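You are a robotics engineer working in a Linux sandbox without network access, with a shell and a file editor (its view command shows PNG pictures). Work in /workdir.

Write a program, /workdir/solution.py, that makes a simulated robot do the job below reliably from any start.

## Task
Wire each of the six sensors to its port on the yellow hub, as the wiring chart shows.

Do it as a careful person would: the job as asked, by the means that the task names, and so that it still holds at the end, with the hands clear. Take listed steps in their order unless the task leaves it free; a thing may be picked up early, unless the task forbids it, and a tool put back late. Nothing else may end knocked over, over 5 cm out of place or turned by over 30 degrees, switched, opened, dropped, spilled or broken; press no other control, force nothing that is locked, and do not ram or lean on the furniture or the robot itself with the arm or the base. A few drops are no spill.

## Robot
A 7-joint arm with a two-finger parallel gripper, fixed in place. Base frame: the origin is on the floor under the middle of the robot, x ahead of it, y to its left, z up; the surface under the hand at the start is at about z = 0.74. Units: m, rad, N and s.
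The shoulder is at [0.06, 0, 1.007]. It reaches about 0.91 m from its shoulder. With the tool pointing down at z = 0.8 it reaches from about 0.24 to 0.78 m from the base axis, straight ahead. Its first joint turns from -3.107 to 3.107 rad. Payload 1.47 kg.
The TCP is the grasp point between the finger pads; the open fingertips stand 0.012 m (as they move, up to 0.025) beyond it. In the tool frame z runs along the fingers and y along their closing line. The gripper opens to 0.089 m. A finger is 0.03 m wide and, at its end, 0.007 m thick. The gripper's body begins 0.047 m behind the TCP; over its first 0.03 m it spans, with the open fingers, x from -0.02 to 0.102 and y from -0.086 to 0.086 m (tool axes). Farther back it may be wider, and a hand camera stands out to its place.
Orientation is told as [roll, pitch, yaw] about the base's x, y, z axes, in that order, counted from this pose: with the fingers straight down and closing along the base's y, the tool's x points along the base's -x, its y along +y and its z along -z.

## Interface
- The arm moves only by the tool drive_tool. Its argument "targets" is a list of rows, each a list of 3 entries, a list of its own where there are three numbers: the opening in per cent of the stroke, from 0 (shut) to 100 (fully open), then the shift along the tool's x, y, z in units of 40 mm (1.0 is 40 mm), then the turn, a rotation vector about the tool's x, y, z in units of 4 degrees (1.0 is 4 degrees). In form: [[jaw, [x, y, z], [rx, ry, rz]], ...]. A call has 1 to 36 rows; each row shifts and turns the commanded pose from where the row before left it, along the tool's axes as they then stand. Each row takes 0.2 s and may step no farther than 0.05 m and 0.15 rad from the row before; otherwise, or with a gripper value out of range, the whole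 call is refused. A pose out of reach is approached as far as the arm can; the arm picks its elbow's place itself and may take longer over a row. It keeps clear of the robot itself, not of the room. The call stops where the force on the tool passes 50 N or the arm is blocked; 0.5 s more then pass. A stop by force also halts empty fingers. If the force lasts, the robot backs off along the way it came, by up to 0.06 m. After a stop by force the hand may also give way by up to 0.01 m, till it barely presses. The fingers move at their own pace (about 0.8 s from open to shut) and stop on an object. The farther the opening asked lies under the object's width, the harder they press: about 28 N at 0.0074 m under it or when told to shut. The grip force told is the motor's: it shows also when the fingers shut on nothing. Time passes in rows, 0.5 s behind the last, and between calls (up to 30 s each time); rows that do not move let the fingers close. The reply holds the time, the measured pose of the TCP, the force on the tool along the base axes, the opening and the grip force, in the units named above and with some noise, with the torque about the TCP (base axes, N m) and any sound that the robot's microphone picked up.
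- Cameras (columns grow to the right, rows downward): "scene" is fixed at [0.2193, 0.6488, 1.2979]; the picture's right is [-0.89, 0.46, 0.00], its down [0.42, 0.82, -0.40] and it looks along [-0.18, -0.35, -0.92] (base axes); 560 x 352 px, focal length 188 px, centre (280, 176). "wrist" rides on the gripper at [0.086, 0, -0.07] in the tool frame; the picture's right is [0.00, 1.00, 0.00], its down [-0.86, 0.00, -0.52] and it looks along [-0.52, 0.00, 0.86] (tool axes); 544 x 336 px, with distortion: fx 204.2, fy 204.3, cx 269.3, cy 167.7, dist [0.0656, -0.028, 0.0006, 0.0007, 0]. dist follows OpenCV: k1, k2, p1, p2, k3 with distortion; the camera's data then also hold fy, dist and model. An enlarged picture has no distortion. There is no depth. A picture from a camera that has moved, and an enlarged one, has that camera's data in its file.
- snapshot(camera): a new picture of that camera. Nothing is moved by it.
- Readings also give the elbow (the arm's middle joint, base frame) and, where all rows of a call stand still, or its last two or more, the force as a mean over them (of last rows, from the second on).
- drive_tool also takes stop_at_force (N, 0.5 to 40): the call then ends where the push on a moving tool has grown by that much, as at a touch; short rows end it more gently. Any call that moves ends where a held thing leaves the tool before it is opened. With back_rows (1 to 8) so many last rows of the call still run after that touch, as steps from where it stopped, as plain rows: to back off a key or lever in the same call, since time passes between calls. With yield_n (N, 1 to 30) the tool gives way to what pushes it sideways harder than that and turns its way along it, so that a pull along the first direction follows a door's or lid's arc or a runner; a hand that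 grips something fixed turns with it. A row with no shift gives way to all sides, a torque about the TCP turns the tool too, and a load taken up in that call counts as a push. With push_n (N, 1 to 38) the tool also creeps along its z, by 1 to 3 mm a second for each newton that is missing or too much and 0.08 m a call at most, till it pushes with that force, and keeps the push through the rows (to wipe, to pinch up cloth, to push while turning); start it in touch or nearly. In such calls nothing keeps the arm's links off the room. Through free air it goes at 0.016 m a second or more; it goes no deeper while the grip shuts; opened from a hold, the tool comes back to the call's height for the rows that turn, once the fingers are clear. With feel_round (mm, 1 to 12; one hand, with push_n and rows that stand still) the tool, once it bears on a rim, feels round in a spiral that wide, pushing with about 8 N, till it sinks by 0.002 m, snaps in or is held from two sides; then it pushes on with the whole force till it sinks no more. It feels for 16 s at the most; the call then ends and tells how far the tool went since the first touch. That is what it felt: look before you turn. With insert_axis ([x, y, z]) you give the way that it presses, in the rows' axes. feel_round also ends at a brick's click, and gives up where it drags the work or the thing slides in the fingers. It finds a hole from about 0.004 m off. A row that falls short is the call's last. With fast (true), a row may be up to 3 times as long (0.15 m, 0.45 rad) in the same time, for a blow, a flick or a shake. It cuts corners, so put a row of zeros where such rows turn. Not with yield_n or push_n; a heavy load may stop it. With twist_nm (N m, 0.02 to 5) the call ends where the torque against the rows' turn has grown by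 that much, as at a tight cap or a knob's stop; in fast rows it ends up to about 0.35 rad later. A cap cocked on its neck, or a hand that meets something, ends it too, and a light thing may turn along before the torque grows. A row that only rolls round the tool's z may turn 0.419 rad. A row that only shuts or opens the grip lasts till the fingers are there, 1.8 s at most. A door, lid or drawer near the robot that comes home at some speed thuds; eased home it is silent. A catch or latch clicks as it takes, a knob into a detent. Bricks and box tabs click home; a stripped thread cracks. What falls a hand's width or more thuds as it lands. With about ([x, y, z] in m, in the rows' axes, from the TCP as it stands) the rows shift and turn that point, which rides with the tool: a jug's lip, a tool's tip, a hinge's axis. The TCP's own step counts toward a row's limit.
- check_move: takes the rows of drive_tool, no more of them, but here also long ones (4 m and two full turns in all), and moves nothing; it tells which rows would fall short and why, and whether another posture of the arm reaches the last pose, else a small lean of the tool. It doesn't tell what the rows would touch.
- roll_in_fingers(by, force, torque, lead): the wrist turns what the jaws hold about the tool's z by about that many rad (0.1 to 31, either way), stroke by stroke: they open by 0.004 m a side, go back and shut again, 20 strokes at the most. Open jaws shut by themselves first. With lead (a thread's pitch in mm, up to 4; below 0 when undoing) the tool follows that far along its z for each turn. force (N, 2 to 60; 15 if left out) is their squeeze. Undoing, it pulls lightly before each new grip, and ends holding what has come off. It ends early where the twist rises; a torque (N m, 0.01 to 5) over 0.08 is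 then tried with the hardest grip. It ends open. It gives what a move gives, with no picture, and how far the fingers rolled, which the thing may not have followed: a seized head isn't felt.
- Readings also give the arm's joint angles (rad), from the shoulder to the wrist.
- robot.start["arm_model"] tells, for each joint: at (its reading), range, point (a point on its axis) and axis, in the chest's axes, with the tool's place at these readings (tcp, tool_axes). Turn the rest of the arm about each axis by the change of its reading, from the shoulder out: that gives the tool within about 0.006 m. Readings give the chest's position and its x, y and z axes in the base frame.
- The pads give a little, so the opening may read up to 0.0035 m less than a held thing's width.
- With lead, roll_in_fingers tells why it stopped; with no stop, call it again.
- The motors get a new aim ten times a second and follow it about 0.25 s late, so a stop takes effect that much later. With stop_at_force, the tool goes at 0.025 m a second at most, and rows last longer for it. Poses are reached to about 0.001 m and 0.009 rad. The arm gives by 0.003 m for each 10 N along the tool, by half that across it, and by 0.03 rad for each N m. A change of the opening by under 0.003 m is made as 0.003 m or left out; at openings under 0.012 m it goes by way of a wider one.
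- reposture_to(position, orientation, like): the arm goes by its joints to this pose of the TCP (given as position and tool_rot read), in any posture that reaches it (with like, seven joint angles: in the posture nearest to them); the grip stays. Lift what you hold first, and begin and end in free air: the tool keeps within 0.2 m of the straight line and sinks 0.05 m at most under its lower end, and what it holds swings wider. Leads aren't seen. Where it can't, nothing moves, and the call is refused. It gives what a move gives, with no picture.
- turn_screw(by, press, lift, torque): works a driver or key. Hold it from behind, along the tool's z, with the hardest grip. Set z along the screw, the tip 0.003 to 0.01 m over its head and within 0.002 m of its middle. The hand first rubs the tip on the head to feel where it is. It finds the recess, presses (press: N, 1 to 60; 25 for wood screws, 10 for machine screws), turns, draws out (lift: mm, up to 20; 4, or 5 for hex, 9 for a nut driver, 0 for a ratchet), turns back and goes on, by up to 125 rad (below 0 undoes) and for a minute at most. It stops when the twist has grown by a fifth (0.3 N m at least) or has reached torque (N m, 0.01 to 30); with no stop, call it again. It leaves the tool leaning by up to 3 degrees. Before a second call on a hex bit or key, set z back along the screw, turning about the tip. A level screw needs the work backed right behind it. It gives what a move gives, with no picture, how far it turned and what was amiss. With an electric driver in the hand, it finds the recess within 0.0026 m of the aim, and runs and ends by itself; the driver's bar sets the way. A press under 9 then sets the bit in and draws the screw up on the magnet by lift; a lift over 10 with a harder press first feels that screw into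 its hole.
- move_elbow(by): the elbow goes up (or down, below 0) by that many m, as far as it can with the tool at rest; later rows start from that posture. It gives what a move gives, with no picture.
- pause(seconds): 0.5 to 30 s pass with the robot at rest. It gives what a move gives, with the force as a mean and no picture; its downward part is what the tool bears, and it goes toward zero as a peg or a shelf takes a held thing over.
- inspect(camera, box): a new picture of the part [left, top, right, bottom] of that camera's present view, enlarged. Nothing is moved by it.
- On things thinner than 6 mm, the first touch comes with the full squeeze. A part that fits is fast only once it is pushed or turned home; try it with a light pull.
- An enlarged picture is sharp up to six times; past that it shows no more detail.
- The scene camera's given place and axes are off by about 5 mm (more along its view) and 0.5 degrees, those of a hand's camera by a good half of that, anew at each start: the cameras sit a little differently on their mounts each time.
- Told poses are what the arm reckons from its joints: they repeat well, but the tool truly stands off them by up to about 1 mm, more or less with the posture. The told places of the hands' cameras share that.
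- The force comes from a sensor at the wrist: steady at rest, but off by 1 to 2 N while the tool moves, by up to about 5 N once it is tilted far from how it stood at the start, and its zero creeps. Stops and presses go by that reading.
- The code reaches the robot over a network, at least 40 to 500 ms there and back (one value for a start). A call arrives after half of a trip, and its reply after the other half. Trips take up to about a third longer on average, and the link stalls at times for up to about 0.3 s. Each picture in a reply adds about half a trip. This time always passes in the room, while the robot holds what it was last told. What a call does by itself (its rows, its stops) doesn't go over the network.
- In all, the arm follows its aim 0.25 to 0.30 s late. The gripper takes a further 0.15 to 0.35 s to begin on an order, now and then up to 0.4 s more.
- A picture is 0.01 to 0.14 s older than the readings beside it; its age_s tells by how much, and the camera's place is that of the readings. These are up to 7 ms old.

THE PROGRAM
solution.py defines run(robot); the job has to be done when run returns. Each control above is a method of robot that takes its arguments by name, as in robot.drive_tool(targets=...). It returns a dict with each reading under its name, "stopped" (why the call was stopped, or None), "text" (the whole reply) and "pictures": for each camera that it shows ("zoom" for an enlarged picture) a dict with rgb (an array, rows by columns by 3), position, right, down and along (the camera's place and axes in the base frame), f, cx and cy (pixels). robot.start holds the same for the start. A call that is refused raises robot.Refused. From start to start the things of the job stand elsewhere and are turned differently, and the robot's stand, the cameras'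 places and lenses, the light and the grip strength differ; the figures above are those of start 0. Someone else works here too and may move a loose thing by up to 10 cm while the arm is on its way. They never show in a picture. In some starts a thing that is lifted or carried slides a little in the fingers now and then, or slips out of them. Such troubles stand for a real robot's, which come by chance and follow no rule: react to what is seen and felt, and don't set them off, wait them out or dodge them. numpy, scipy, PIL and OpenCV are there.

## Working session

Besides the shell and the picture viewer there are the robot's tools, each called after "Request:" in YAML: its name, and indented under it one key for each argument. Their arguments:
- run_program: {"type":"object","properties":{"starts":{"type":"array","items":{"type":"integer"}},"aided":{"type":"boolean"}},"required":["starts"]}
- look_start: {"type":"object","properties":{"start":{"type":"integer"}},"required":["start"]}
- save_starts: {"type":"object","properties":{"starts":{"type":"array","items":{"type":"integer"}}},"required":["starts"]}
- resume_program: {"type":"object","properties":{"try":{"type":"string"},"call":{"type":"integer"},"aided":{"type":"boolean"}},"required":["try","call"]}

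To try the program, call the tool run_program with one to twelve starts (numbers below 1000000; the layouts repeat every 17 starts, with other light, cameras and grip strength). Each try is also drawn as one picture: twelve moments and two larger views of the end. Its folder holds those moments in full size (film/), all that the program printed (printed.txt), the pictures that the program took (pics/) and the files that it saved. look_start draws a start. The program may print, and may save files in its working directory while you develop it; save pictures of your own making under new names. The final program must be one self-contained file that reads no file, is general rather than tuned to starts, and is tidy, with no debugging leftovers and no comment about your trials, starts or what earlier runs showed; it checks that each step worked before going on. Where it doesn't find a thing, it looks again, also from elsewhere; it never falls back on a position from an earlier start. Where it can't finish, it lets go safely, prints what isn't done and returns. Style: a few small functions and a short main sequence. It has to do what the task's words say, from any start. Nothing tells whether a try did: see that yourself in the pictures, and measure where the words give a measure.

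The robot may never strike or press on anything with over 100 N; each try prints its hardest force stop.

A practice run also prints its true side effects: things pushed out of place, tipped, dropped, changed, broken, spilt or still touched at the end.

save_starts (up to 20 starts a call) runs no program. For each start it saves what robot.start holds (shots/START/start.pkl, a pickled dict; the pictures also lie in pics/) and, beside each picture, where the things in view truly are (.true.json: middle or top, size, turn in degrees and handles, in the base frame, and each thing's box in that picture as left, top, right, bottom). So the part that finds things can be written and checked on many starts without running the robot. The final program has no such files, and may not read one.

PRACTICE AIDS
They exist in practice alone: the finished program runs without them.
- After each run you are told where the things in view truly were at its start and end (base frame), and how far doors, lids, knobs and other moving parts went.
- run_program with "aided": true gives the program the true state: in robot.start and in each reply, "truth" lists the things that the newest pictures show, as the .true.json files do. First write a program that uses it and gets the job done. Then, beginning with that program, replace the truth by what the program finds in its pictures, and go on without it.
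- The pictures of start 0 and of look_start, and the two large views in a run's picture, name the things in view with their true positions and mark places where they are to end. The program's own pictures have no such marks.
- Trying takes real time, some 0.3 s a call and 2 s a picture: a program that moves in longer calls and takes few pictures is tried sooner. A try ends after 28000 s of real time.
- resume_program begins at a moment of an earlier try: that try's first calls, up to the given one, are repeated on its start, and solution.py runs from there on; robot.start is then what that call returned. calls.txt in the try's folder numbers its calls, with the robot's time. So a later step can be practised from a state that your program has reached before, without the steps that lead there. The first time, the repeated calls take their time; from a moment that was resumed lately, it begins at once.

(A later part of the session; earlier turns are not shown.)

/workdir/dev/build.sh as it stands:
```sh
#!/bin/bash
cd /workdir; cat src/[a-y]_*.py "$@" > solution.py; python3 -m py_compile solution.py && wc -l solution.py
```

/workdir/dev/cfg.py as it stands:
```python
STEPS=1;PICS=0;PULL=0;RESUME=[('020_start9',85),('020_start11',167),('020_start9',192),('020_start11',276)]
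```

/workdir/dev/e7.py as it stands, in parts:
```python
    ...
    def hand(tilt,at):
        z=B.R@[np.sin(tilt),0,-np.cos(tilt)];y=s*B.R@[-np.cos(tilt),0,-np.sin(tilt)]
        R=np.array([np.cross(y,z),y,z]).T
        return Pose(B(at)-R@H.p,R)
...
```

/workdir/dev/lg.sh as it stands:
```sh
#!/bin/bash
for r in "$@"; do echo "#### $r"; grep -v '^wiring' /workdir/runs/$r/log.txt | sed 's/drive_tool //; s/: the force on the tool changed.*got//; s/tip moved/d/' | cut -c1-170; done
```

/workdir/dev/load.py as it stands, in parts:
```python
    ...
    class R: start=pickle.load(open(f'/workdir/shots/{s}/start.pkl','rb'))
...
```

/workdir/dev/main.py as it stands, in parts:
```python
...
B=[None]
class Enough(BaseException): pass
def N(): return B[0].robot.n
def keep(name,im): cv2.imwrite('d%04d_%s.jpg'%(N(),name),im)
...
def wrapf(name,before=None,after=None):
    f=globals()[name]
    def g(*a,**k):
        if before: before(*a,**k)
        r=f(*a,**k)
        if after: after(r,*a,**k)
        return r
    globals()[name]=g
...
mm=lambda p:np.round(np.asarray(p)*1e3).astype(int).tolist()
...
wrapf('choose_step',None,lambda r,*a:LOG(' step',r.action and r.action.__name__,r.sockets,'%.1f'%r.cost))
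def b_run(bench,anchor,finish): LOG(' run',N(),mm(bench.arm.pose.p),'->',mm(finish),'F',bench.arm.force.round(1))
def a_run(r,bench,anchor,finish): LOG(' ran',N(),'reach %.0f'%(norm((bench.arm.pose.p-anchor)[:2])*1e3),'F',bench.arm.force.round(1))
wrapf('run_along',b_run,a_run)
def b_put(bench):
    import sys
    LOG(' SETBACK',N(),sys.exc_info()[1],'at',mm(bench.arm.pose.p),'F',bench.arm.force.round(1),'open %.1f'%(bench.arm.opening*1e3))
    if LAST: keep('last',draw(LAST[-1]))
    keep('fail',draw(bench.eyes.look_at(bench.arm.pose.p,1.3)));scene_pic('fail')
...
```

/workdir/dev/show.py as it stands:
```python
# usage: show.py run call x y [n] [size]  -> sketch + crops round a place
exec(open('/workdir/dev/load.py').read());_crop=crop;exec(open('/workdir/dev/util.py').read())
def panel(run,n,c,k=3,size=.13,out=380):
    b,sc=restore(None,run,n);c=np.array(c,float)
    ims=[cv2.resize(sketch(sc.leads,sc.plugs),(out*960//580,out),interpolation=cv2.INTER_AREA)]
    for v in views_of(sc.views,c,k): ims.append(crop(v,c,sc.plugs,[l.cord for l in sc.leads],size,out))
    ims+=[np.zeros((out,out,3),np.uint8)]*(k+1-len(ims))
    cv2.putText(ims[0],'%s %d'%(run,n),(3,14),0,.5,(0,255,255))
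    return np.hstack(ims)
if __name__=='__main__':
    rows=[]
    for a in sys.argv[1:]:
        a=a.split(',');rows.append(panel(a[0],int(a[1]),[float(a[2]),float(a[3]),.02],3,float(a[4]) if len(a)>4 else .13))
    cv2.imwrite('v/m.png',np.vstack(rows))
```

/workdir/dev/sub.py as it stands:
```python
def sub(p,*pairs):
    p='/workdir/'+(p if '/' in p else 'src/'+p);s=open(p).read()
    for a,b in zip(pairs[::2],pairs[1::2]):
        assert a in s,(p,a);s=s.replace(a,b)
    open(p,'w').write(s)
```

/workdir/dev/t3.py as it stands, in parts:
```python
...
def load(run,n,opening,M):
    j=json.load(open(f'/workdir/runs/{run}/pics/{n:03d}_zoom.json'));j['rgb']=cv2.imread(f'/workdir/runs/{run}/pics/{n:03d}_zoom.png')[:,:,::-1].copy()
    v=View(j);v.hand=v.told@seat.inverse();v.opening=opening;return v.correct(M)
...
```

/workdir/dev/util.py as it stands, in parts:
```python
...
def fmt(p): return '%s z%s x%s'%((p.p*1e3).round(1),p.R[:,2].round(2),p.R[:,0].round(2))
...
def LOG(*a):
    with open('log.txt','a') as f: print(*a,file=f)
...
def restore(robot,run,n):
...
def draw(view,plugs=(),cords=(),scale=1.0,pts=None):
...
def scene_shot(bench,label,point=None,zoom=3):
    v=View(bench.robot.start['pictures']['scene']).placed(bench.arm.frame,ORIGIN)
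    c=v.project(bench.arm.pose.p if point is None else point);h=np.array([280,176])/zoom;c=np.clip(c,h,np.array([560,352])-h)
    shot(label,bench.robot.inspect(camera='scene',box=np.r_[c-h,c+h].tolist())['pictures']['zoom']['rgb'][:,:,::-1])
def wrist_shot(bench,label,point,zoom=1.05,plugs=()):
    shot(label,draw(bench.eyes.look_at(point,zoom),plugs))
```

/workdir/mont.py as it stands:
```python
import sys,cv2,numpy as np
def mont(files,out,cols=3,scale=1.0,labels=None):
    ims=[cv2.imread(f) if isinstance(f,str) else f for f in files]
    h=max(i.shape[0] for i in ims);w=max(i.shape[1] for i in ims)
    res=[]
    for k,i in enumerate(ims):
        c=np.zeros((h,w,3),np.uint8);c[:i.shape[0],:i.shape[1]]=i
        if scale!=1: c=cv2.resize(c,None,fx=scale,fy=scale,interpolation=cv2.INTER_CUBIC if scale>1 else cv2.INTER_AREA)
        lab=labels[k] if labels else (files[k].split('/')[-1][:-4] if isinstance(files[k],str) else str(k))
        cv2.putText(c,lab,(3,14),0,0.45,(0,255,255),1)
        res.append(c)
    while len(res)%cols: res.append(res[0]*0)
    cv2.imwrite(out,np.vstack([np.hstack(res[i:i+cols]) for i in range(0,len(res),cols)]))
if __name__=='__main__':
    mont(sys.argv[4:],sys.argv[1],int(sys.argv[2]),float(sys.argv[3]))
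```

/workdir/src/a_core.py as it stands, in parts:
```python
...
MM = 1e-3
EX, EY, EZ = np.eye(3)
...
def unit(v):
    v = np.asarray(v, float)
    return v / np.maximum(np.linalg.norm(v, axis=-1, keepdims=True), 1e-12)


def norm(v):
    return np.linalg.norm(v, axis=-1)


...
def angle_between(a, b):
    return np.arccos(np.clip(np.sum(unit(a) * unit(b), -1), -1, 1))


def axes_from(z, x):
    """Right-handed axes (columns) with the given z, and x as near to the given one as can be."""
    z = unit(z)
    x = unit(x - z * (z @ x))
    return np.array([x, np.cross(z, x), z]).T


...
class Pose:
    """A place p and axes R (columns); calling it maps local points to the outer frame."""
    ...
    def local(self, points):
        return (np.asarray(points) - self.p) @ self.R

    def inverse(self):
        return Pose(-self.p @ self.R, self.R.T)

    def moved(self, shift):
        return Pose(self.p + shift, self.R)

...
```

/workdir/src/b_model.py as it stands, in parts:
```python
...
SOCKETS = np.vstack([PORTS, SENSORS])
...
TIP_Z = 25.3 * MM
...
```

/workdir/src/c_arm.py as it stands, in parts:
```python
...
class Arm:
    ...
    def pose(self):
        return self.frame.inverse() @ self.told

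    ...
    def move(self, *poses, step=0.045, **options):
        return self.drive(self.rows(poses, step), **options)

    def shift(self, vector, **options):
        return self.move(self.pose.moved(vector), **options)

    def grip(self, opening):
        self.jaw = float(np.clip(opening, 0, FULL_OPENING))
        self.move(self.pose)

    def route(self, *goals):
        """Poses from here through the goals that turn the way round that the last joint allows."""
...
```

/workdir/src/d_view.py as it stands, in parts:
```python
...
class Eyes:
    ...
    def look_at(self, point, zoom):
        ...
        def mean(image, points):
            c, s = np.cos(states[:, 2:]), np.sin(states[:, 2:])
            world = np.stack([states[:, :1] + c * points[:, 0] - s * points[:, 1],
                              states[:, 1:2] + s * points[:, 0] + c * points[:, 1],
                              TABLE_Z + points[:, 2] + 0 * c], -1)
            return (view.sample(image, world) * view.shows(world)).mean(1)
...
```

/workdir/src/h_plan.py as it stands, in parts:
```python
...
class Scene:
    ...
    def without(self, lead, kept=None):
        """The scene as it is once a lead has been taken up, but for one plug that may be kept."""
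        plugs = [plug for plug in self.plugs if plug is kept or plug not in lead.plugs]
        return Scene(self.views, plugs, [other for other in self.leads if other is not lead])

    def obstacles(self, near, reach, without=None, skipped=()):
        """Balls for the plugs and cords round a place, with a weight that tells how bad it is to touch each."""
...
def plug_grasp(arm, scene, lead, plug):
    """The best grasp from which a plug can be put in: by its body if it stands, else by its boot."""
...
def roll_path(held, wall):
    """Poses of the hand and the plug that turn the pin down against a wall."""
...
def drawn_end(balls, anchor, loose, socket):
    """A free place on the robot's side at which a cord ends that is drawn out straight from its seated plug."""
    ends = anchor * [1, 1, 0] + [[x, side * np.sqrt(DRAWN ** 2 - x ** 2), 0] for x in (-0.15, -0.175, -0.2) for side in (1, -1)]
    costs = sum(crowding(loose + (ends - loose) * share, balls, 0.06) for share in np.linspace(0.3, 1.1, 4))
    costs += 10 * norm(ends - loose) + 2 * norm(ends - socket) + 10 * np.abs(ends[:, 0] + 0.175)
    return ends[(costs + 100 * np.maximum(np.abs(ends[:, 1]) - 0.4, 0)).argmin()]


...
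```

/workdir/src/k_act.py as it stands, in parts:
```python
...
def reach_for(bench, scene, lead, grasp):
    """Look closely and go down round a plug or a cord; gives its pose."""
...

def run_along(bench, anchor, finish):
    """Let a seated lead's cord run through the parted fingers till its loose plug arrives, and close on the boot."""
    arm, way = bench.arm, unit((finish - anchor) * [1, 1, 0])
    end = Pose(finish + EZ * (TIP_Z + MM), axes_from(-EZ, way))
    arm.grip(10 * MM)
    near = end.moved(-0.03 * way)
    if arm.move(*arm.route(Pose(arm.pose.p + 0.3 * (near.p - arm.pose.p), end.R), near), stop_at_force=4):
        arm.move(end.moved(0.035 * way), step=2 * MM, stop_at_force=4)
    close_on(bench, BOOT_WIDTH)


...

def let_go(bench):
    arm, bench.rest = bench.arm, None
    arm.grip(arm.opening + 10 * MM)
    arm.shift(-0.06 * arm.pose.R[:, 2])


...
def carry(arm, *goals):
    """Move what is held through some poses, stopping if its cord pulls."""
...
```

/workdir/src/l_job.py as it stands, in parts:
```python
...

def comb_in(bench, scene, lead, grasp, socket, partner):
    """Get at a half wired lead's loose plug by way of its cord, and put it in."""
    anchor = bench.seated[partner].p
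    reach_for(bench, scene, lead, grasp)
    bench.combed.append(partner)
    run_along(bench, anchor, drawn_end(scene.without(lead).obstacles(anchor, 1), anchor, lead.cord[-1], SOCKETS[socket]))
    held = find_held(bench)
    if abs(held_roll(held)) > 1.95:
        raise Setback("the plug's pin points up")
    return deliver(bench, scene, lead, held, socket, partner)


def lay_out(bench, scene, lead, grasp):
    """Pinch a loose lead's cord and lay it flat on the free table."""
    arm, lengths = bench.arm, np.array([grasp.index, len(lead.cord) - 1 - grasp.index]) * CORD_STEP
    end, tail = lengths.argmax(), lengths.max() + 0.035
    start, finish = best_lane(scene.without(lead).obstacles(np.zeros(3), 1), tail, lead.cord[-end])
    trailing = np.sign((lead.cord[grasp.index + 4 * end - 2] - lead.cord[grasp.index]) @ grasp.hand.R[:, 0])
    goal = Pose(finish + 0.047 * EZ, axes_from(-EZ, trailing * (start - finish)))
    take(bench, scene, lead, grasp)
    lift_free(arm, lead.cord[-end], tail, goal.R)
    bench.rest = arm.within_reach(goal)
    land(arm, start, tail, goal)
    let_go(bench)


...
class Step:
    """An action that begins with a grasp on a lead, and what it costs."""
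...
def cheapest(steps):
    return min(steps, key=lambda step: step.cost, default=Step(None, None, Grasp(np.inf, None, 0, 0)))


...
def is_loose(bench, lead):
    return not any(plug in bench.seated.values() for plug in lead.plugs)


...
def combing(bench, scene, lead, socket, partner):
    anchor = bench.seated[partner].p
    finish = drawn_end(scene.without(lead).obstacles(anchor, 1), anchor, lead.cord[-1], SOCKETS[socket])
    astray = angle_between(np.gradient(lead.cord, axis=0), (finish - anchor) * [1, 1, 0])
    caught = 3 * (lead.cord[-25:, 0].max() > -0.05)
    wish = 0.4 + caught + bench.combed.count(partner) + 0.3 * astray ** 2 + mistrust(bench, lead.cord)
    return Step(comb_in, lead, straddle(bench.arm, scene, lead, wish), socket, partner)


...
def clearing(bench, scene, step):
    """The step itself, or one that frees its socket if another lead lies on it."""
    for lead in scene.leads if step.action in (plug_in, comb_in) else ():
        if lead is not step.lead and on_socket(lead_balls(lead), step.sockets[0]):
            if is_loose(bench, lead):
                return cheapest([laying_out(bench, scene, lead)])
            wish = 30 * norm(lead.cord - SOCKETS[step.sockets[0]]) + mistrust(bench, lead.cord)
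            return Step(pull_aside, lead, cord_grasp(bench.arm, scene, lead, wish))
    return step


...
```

View /workdir/v/m.png

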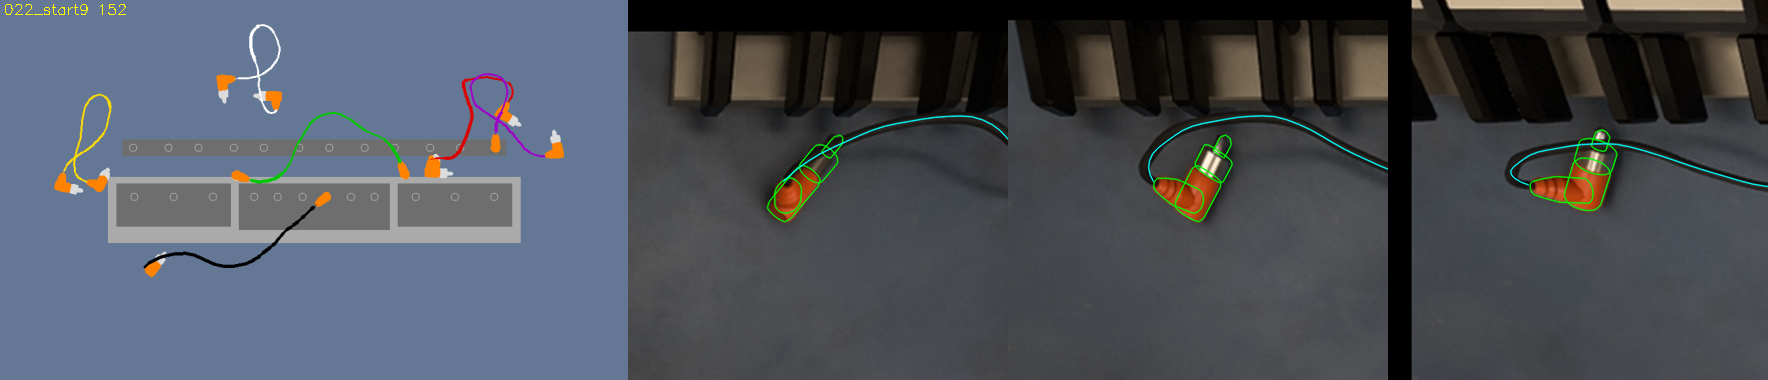

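```bash
cd /workdir; cp src/k_act.py dev/k_act_combclose.py; python3 - <<'E'
exec(open('dev/sub.py').read())
s=open('src/k_act.py').read()
a=s.index('def run_along(');b=s.index('def let_go')
s=s[:a]+'''def run_along(arm, anchor, finish):
    """Let a seated lead's cord run through the parted fingers till its loose plug arrives and pulls it straight."""
    way = unit((finish - anchor) * [1, 1, 0])
    end = Pose(finish + EZ * (TIP_Z + MM), axes_from(-EZ, way))
    arm.grip(12.3 * MM)
    near = end.moved(-0.03 * way)
    if arm.move(*arm.route(Pose(arm.pose.p + 0.3 * (near.p - arm.pose.p), end.R), near), stop_at_force=6):
        arm.move(end.moved(0.035 * way), step=2 * MM, stop_at_force=9)
    PROBE(arm,anchor)
    arm.shift(-0.035 * way)
    arm.grip(0.04)
    arm.shift(0.08 * EZ)


'''+s[b:]
open('src/k_act.py','w').write(s)
s=open('src/l_job.py').read()
a=s.index('def comb_in(');b=s.index('def lay_out')
s=s[:a]+'''def comb(bench, scene, lead, grasp, socket, partner):
    """Straighten a half wired lead on the free table; gives the places where it should then lie."""
    anchor = bench.seated[partner].p
    finish = drawn_end(scene.without(lead).obstacles(anchor, 1), anchor, lead.cord[-1], SOCKETS[socket])
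    reach_for(bench, scene, lead, grasp)
    bench.combed.append(partner)
    run_along(bench.arm, anchor, finish)
    return np.array([anchor, SOCKETS[socket], finish])


'''+s[b:]
open('src/l_job.py','w').write(s)
sub('l_job.py','Step(comb_in,','Step(comb,','in (plug_in, comb_in) else','is plug_in else')
s=open('dev/main.py').read()
a=s.index('def b_run');b=s.index('def b_put')
s=s[:a]+'''def b_run(arm,anchor,finish): LOG(' run',N(),mm(arm.pose.p),'->',mm(finish),'F',arm.force.round(1))
def PROBE(arm,anchor): LOG(' ran',N(),'reach %.0f'%(norm((arm.pose.p-anchor)[:2])*1e3),'F',arm.force.round(1));keep('ran',draw(B[0].eyes.look_at(arm.pose([.02,0,.0]),2)))
wrapf('run_along',b_run)
'''+s[b:]
open('dev/main.py','w').write(s)
E
dev/build.sh dev/util.py dev/main.py
```

```text
2051 solution.py
```

Request:
resume_program:
  try: "020_start9"
  call: 85

```text
start 9: the program ran to its end; ended at 268 s after 38 calls; force stops 0; side effects: none; picture: runs/023_start9/film.png
truly, at the start (base frame, m): yellow sensor lead middle [0.643, 0.398, 0.751]; orange sensor plug middle [0.583, 0.377, 0.757], turned 3.0 degrees; orange sensor plug middle [0.569, 0.423, 0.746], turned -15.0 degrees; white sensor lead middle [0.753, 0.131, 0.752]; orange sensor plug middle [0.715, 0.183, 0.747], turned -82.0 degrees; orange sensor plug middle [0.698, 0.122, 0.749], turned -136.0 degrees; black sensor lead middle [0.661, 0.045, 0.759]; orange sensor plug middle [0.632, 0.127, 0.765], turned -90.0 degrees; orange sensor plug middle [0.594, -0.007, 0.749], turned 6.0 degrees; green sensor lead middle [0.63, 0.033, 0.762]; orange sensor plug middle [0.581, 0.163, 0.764], turned 161.0 degrees; orange sensor plug middle [0.59, -0.086, 0.763], turned -69.0 degrees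; red sensor lead middle [0.681, -0.19, 0.774]; orange sensor plug middle [0.593, -0.141, 0.751], turned 179.0 degrees; orange sensor plug middle [0.675, -0.251, 0.748], turned 150.0 degrees; purple sensor lead middle [0.679, -0.234, 0.752]
truly, at the end (base frame, m): yellow sensor lead middle [0.641, 0.397, 0.748]; orange sensor plug middle [0.58, 0.378, 0.75], turned 2.0 degrees; orange sensor plug middle [0.569, 0.423, 0.746], turned -15.0 degrees; white sensor lead middle [0.745, 0.139, 0.753]; orange sensor plug middle [0.681, 0.141, 0.747], turned -33.0 degrees; orange sensor plug middle [0.697, 0.112, 0.749], turned -128.0 degrees; black sensor lead middle [0.586, 0.134, 0.795]; orange sensor plug middle [0.546, 0.037, 0.801], turned 34.0 degrees; orange sensor plug middle [0.679, 0.166, 0.749], turned 113.0 degrees; green sensor lead middle [0.631, 0.033, 0.762]; orange sensor plug middle [0.58, 0.162, 0.764], turned 162.0 degrees; orange sensor plug middle [0.59, -0.086, 0.763], turned -69.0 degrees; red sensor lead middle [0.681, -0.19, 0.774]; purple sensor lead middle [0.679, -0.234, 0.752]
seated 1 steps 2 t 266 real 103
```

Request:
resume_program:
  try: "020_start11"
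  call: 167

```text
start 11: the program ran to its end; ended at 391 s after 38 calls; force stops 0; side effects: none; picture: runs/024_start11/film.png
truly, at the start (base frame, m): yellow sensor lead middle [0.667, 0.388, 0.745]; orange sensor plug middle [0.567, 0.415, 0.748], turned 99.0 degrees; orange sensor plug middle [0.61, 0.368, 0.749], turned -78.0 degrees; white sensor lead middle [0.667, 0.226, 0.75]; orange sensor plug middle [0.59, 0.21, 0.764], turned -61.0 degrees; orange sensor plug middle [0.641, 0.31, 0.747], turned 93.0 degrees; black sensor lead middle [0.568, 0.057, 0.79]; orange sensor plug middle [0.599, 0.168, 0.749], turned -6.0 degrees; orange sensor plug middle [0.593, -0.089, 0.749], turned 161.0 degrees; green sensor lead middle [0.764, -0.088, 0.757]; orange sensor plug middle [0.708, -0.048, 0.747], turned -170.0 degrees; orange sensor plug middle [0.707, -0.13, 0.749], turned -97.0 degrees; red sensor lead middle [0.617, -0.048, 0.77]; orange sensor plug middle [0.595, 0.096, 0.757], turned 47.0 degrees; orange sensor plug middle [0.596, -0.161, 0.759], turned -113.0 degrees; purple sensor lead middle [0.658, -0.314, 0.751]
truly, at the end (base frame, m): yellow sensor lead middle [0.667, 0.388, 0.745]; orange sensor plug middle [0.567, 0.415, 0.748], turned 99.0 degrees; orange sensor plug middle [0.61, 0.368, 0.749], turned -78.0 degrees; white sensor lead middle [0.667, 0.226, 0.75]; orange sensor plug middle [0.59, 0.21, 0.764], turned -61.0 degrees; orange sensor plug middle [0.641, 0.31, 0.747], turned 93.0 degrees; black sensor lead middle [0.454, 0.122, 0.779]; orange sensor plug middle [0.392, 0.266, 0.757], turned -33.0 degrees; orange sensor plug middle [0.545, -0.013, 0.799], turned 42.0 degrees; green sensor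 lead middle [0.764, -0.088, 0.757]; orange sensor plug middle [0.708, -0.048, 0.747], turned -170.0 degrees; orange sensor plug middle [0.707, -0.13, 0.749], turned -97.0 degrees; red sensor lead middle [0.617, -0.045, 0.771]; orange sensor plug middle [0.596, 0.097, 0.757], turned 47.0 degrees; orange sensor plug middle [0.597, -0.16, 0.759], turned -109.0 degrees; purple sensor lead middle [0.658, -0.314, 0.751]
seated 1 steps 2 t 390 real 65
```

```bash
cd /workdir; dev/lg.sh 023_start9 024_start11; cat > dev/last.py <<'E'
# usage: last.py run ... -> crops round the loose plug of the half lead in the last state, plus pictures named in PAT
exec(open('/workdir/dev/show.py').read().split("if __name__")[0])
rows=[]
for a in sys.argv[1:]:
    a=a.split(',');run=a[0];n=int(a[1]) if len(a)>1 else int(sorted(glob.glob('runs/%s/st*.pkl'%run))[-1][-8:-4])
    b,sc=restore(None,run,n)
    c=[p.p for l in sc.leads for p in l.plugs if not is_loose(b,l) and p not in b.seated.values()]
    im=panel(run,n,c[0] if c else [0,0,0],2,.07,300)
    f=[f for f in sorted(glob.glob('runs/%s/d*_ran.jpg'%run)) if int(f.split('/d')[-1][:4])<n]
    rows.append(np.hstack([cv2.resize(cv2.imread(f[-1]),(486,300)) if f else np.zeros((300,486,3),np.uint8),im]))
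cv2.imwrite('v/m.png',np.vstack(rows))
E
python3 dev/last.py 023_start9 024_start11
```

```text
#### 023_start9
== call 85 t=0 real 5 seated [3] views 16 plugs 8 b2:0.83 g2:0.77 y2:0.70 w1:0.48
 step comb (7, 3) 0.6
 take black cord 29 cost 0.6 at [-138, 20, 26] z [-0. -0. -1.]
  down 90 z 26.7 F [ 0.2 -0.1  0. ]
 run 90 [-137, 21, 27] -> [-175, 267, 0] F [ 0.2 -0.1  0. ]
   call 93 stopped in row 18: the force on the tool [] [ 2.6 -4.5 -0.2] open 0.0121
 ran 93 reach 329 F [ 2.6 -4.5 -0.2]
   call 98  ['heard: thud'] [-0.4 -0.2 -0.3] open 0.0887
== call 123 t=266 real 103 seated [3] views 16 plugs 9 g2:0.77 y2:0.74 b2:0.68 w2:0.29 r1:0.60
#### 024_start11
== call 167 t=0 real 4 seated [3] views 16 plugs 8 b2:0.79 r2:0.74 w2:0.57 y2:0.52
 step comb (7, 3) 1.0
 take black cord 36 cost 1.0 at [-129, 76, 26] z [-0. -0. -1.]
  down 172 z 26.9 F [ 0.1  0.  -0.1]
 run 172 [-129, 76, 27] -> [-175, 267, 0] F [ 0.1  0.  -0.1]
   call 175 stopped in row 17: the force on the tool [] [ 2.1 -3.9  0.2] open 0.0120
 ran 175 reach 329 F [ 2.1 -3.9  0.2]
== call 205 t=390 real 65 seated [3] views 16 plugs 9 b2:0.83 r2:0.76 y2:0.53 w2:0.42 p1:0.54
```

View /workdir/v/m.png

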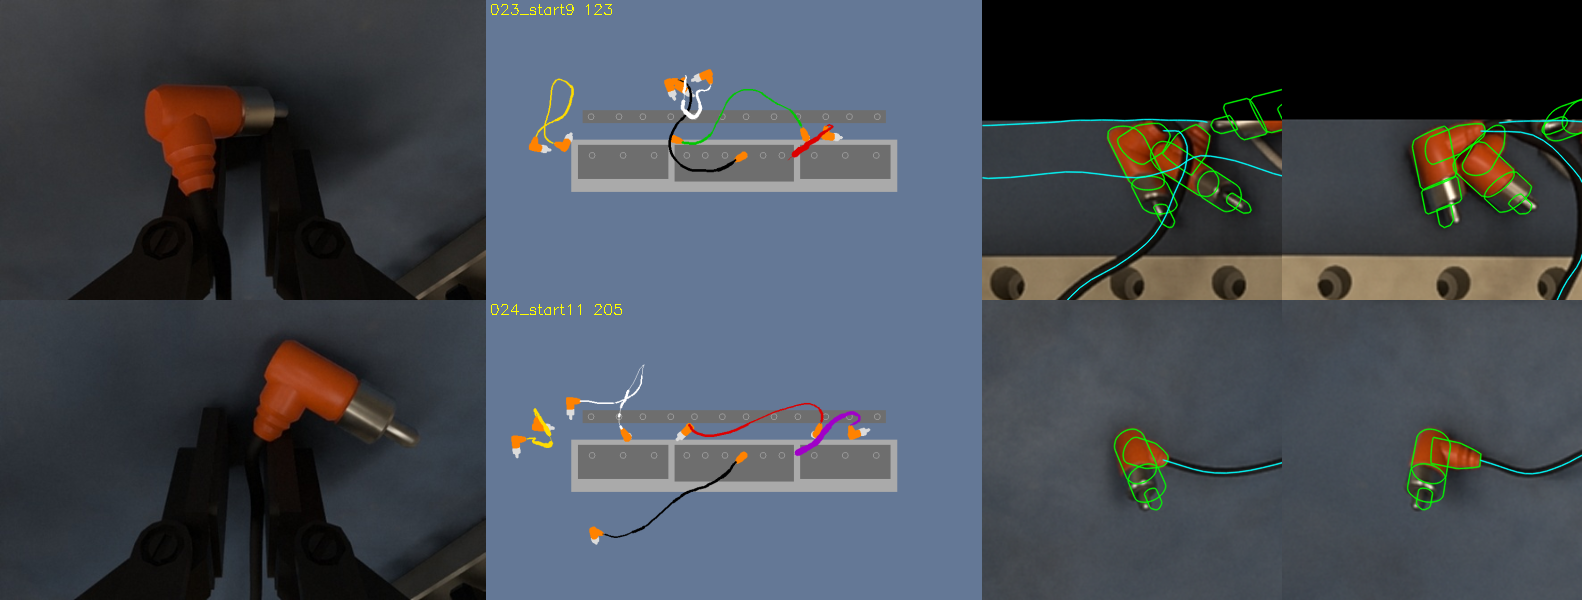

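```bash
cd /workdir; cat > dev/t26.py <<'E'
exec(open('/workdir/dev/load.py').read())
A=[]
for s in range(17):
    L=pickle.load(open(f'/workdir/dev/leads{s}.pkl','rb'));row=[]
    for c,ps,cord,cl in sorted(L,key=lambda l:l[0]):
        a=[]
        for k,p in enumerate(ps):
            p=Pose(*p);q=p.local(cord if k==0 else cord[::-1])
            a.append((np.degrees(angle_between(q[4]-q[0],EX)),p.R[2,2]>.4))
        A.append([x for x,_ in a]+[0]*(2-len(a)));row.append('/'.join('%3.0f%s'%(x,'s' if u else ' ') for x,u in a))
    print('%2d'%s,' | '.join(row))
A=np.array(A)
for t in (25,35,45,60): print(t,'plugs',(A>t).mean().round(2),'both',(A.min(1)>t).mean().round(2),'any',(A.max(1)>t).mean().round(2))
E
python3 dev/t26.py
```

```text
 0  16 / 33  |  66 / 11  |  52 / 81  |  10s/ 15  |  52 / 18s |  17s/ 11s
 1   6 / 79  |  17  |  13 / 21s |  68 / 78  |  13 / 20  |  29 / 16 
 2  85 /140s |  22s/ 20s |  15s/ 12s |  61 / 61  |  35 / 37  |  26 / 51 
 3  15 / 10  |  12s/ 63  |  23 / 42  |  16s/ 21  |  12 / 37  |  58 /107 
 4  20 / 21s |  25 / 13s |  17 /105  |  41 / 37s |  20s/ 45  |  75 / 20s
 5  50 / 25  |  18 / 17  |  61 / 43s |  15s/ 18s |  48s/ 55  |  24 / 13 
 6   6 / 20  |   9 / 45  |  88 / 53  |  15 / 16  |  42 / 22  |  15 / 84 
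 7   8s/ 11  |  17 / 65  |  49 / 67  |  19 / 16  |  65 / 27  |   2 / 69 
 8  77 / 89  |  74 / 70s | 104 / 18  |   6 / 26  |  15s/ 30  |  38 / 32 
 9  18 / 15s |   6 /108  |  73 / 16s |  12s/ 14s |  13 / 87  |  18 / 19s
10  12 / 80  |  57s/ 13s |  52 / 75  |  62 / 52  |  16 /  9s |   6 / 25 
11  14 / 17  |  14s/ 12  |  29 / 60  | 103 / 16  |   9s/ 62  |  66 / 11 
12   4s/ 73  |  25s/ 66  |  15 / 51  |  70 / 66s |  19 / 52  |  23s/ 54 
13  39 / 86  |  18 /169  |  10s/ 58  |  29 / 31s |  93 / 19  |  13 / 63 
14   9 / 51  |  31 / 25  |  27 / 12s |  14s/ 46s |  41 / 78  |  20 / 14 
15  20 / 21  |  22 / 51  |  68 / 17  |  22 / 42  |  25 / 58  |  37 / 27 
16  56 / 22  |  13s/ 18s |  68 / 88  |   8 / 20  |  50 / 12s |  42 / 72 
25 plugs 0.5 both 0.27 any 0.73
35 plugs 0.42 both 0.19 any 0.65
45 plugs 0.34 both 0.14 any 0.55
60 plugs 0.23 both 0.07 any 0.39
```

```bash
cd /workdir; cat > dev/t27.py <<'E'
exec(open('/workdir/dev/load.py').read());exec(open('/workdir/dev/util.py').read())
for a in sys.argv[1:]:
    run,n=a.split(',');b,sc=restore(None,run,int(n))
    for l in sc.leads:
        if is_loose(b,l): continue
        for p in l.plugs:
            if p in b.seated.values(): continue
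            g=plug_grasp(b.arm,sc,l,p);print(a,fmt(p),'cost %.2f'%g.cost,'open',g.opening)
            c=l.cord if p is l.plugs[0] else l.cord[::-1]
            print('  cord z',(c[:12,2]*1e3).round(0))
            if g.hand is not None:
                h=g.hand.inverse()@p;print('  depth body/bootend',((TIP_Z-h([[.008,0,0],[.02,0,0]])[:,2])*1e3).round(1),'pitch %.2f'%h.R[2,0],'cord in tool',(g.hand.local(c[:10:2])*1e3-[0,0,25.3]).round(0).tolist())
E
python3 dev/t27.py 020_start9,85 020_start9,192 020_start11,167 020_start3,90 024_start11,205 022_start9,152; sed -n '92,96p' runs/020_start9/calls.txt; ls runs/020_start9/film | head -20
```

```text
020_start9,85 [-141.2  133.9    6.3] z[-0.99  0.14 -0.06] x[ 0.15  0.99 -0.04] cost 2.55 open 0.015
  cord z [ 5.  5.  5.  6.  8. 10. 13. 16. 18. 19. 19. 19.]
  depth body/bootend [6.2 1. ] pitch 0.43 cord in tool [[6.0, -0.0, -1.0], [-1.0, -6.0, 3.0], [-2.0, -15.0, -0.0], [0.0, -22.0, -7.0], [5.0, -26.0, -14.0]]
020_start9,192 [-151.9  -78.1    5.9] z[ 0.97  0.2  -0.1 ] x[-0.15  0.9   0.4 ] cost 1.37 open 0.022
  cord z [14. 19. 23. 28. 33. 36. 39. 42. 45. 48. 50. 53.]
  depth body/bootend [6.9 5.2] pitch 0.15 cord in tool [[4.0, 0.0, -5.0], [0.0, -2.0, -14.0], [-6.0, -5.0, -21.0], [-14.0, -9.0, -23.0], [-23.0, -15.0, -25.0]]
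020_start11,167 [-87.1 157.7  19. ] z[ 0.01 -0.86  0.51] x[-0.78 -0.32 -0.53] cost 1.68 open 0.022
  cord z [ 8.  6.  4.  2.  3.  4.  7. 11. 15. 20. 24. 27.]
  depth body/bootend [7.2 2. ] pitch 0.43 cord in tool [[6.0, 0.0, -2.0], [-1.0, -5.0, 3.0], [-6.0, -14.0, 4.0], [-10.0, -21.0, 0.0], [-14.0, -23.0, -8.0]]
020_start3,90 [-177.2  -93.2    7.2] z[-1.    0.03 -0.04] x[0.03 1.   0.06] cost 0.31 open 0.022
  cord z [ 9. 10. 10. 10. 10.  8.  7.  6.  4.  3.  2.  1.]
  depth body/bootend [6.2 6.2] pitch -0.00 cord in tool [[5.0, 1.0, -6.0], [-5.0, -2.0, -8.0], [-14.0, -4.0, -6.0], [-24.0, -5.0, -3.0], [-33.0, -6.0, 0.0]]
024_start11,205 [-147.3  272.4   11.5] z[ 0.69  0.16 -0.7 ] x[-0.21 -0.88 -0.41] cost inf open 0.015
  cord z [ 3.  4.  4.  5.  7.  9. 11. 14. 16. 18. 20. 22.]
022_start9,152 [-112.5  248.7    6.3] z[-0.79  0.6  -0.07] x[0.21 0.38 0.9 ] cost 4.18 open 0.015
  cord z [24. 28. 32. 36. 39. 41. 43. 44. 45. 46. 47. 47.]
  depth body/bootend [ 5.8 11. ] pitch -0.43 cord in tool [[4.0, -0.0, -9.0], [-1.0, -5.0, -16.0], [-2.0, -12.0, -23.0], [-0.0, -19.0, -30.0], [3.0, -27.0, -36.0]]
92 224.5 s drive_tool
93 228.7 s drive_tool
94 231.7 s drive_tool
95 233.0 s drive_tool
96 233.5 s inspect
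00_0s.png
01_17s.png
02_40s.png
03_61s.png
04_101s.png
05_156s.png
06_194s.png
07_238s.png
08_279s.png
09_353s.png
10_437s.png
11_489s.png
```

```bash
cd /workdir; cat > dev/x1.py <<'E'

combing=bringing_over=lambda *a:cheapest([])
def roll_upright(arm, held, wall):
    b=B[0]
    def snap(tag):
        wrist_shot(b,'%s F%s o%.1f'%(tag,arm.force.round(1),arm.opening*1e3),arm.pose([.02,0,.025]),3.2)
    hands, plugs = roll_path(held, wall);away = wall.R[:, 0]
    LOG('wall',mm(wall.p),fmt(held))
    snap('lifted');scene_shot(b,'lifted',None,6)
    carry(arm, hands[0].moved(6 * MM * away + 0.04 * EZ), hands[0].moved(6 * MM * away))
    snap('at wall');scene_shot(b,'at wall',None,6)
    for k,h in enumerate(hands):
        arm.move(h,stop_at_force=14)
        if k>=2: snap('row %d'%k)
    scene_shot(b,'end',None,6)
    raise Enough()
E
dev/build.sh dev/util.py dev/main.py dev/x1.py
```

```text
2067 solution.py
```

Request:
resume_program:
  try: "020_start9"
  call: 85

```text
start 9: the program ran to its end; ended at 251 s after 29 calls; force stops 0; side effects: black sensor lead b is still touched; black sensor lead is still touched; picture: runs/025_start9/film.png
truly, at the start (base frame, m): yellow sensor lead middle [0.643, 0.398, 0.751]; orange sensor plug middle [0.583, 0.377, 0.757], turned 3.0 degrees; orange sensor plug middle [0.569, 0.423, 0.746], turned -15.0 degrees; white sensor lead middle [0.753, 0.131, 0.752]; orange sensor plug middle [0.715, 0.183, 0.747], turned -82.0 degrees; orange sensor plug middle [0.698, 0.122, 0.749], turned -136.0 degrees; black sensor lead middle [0.661, 0.045, 0.759]; orange sensor plug middle [0.632, 0.127, 0.765], turned -90.0 degrees; orange sensor plug middle [0.594, -0.007, 0.749], turned 6.0 degrees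; green sensor lead middle [0.63, 0.033, 0.762]; orange sensor plug middle [0.581, 0.163, 0.764], turned 161.0 degrees; orange sensor plug middle [0.59, -0.086, 0.763], turned -69.0 degrees; red sensor lead middle [0.681, -0.19, 0.774]; orange sensor plug middle [0.593, -0.141, 0.751], turned 179.0 degrees; orange sensor plug middle [0.675, -0.251, 0.748], turned 150.0 degrees; purple sensor lead middle [0.679, -0.234, 0.752]
truly, at the end (base frame, m): yellow sensor lead middle [0.641, 0.397, 0.748]; orange sensor plug middle [0.58, 0.378, 0.75], turned 2.0 degrees; orange sensor plug middle [0.569, 0.423, 0.746], turned -15.0 degrees; white sensor lead middle [0.753, 0.131, 0.752]; orange sensor plug middle [0.715, 0.183, 0.747], turned -82.0 degrees; orange sensor plug middle [0.698, 0.122, 0.749], turned -136.0 degrees; black sensor lead middle [0.531, 0.15, 0.804]; orange sensor plug middle [0.544, 0.031, 0.798], turned 91.0 degrees; orange sensor plug middle [0.569, 0.247, 0.807], turned -179.0 degrees; green sensor lead middle [0.63, 0.033, 0.762]; orange sensor plug middle [0.581, 0.163, 0.764], turned 161.0 degrees; orange sensor plug middle [0.59, -0.086, 0.763], turned -69.0 degrees; red sensor lead middle [0.681, -0.19, 0.774]; orange sensor plug middle [0.593, -0.141, 0.751], turned 179.0 degrees; orange sensor plug middle [0.629, -0.314, 0.747], turned -79.0 degrees; label feeder middle [0.531, 0.62, 0.777], turned -90.0 degrees
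seated 1 steps 1 t 249 real 87
```

```bash
cd /workdir; dev/lg.sh 025_start9; cp runs/025_start9/sheet.png v/a.png
```

```text
#### 025_start9
== call 85 t=0 real 4 seated [3] views 16 plugs 8 b2:0.83 g2:0.77 y2:0.70 w1:0.48
 step plug_in (7, 3) 2.6
 take black plug w8 roll 1.63 cost 2.6 at [-138, 158, 27] z [-0.   -0.03 -1.  ]
  down 90 z 29.3 F [ 0.  -0.9  3.1]
wall [20, 201, 46] [24.1 -0.5 22.4] z[-0.  1. -0.] x[-0.99  0.    0.17]
```

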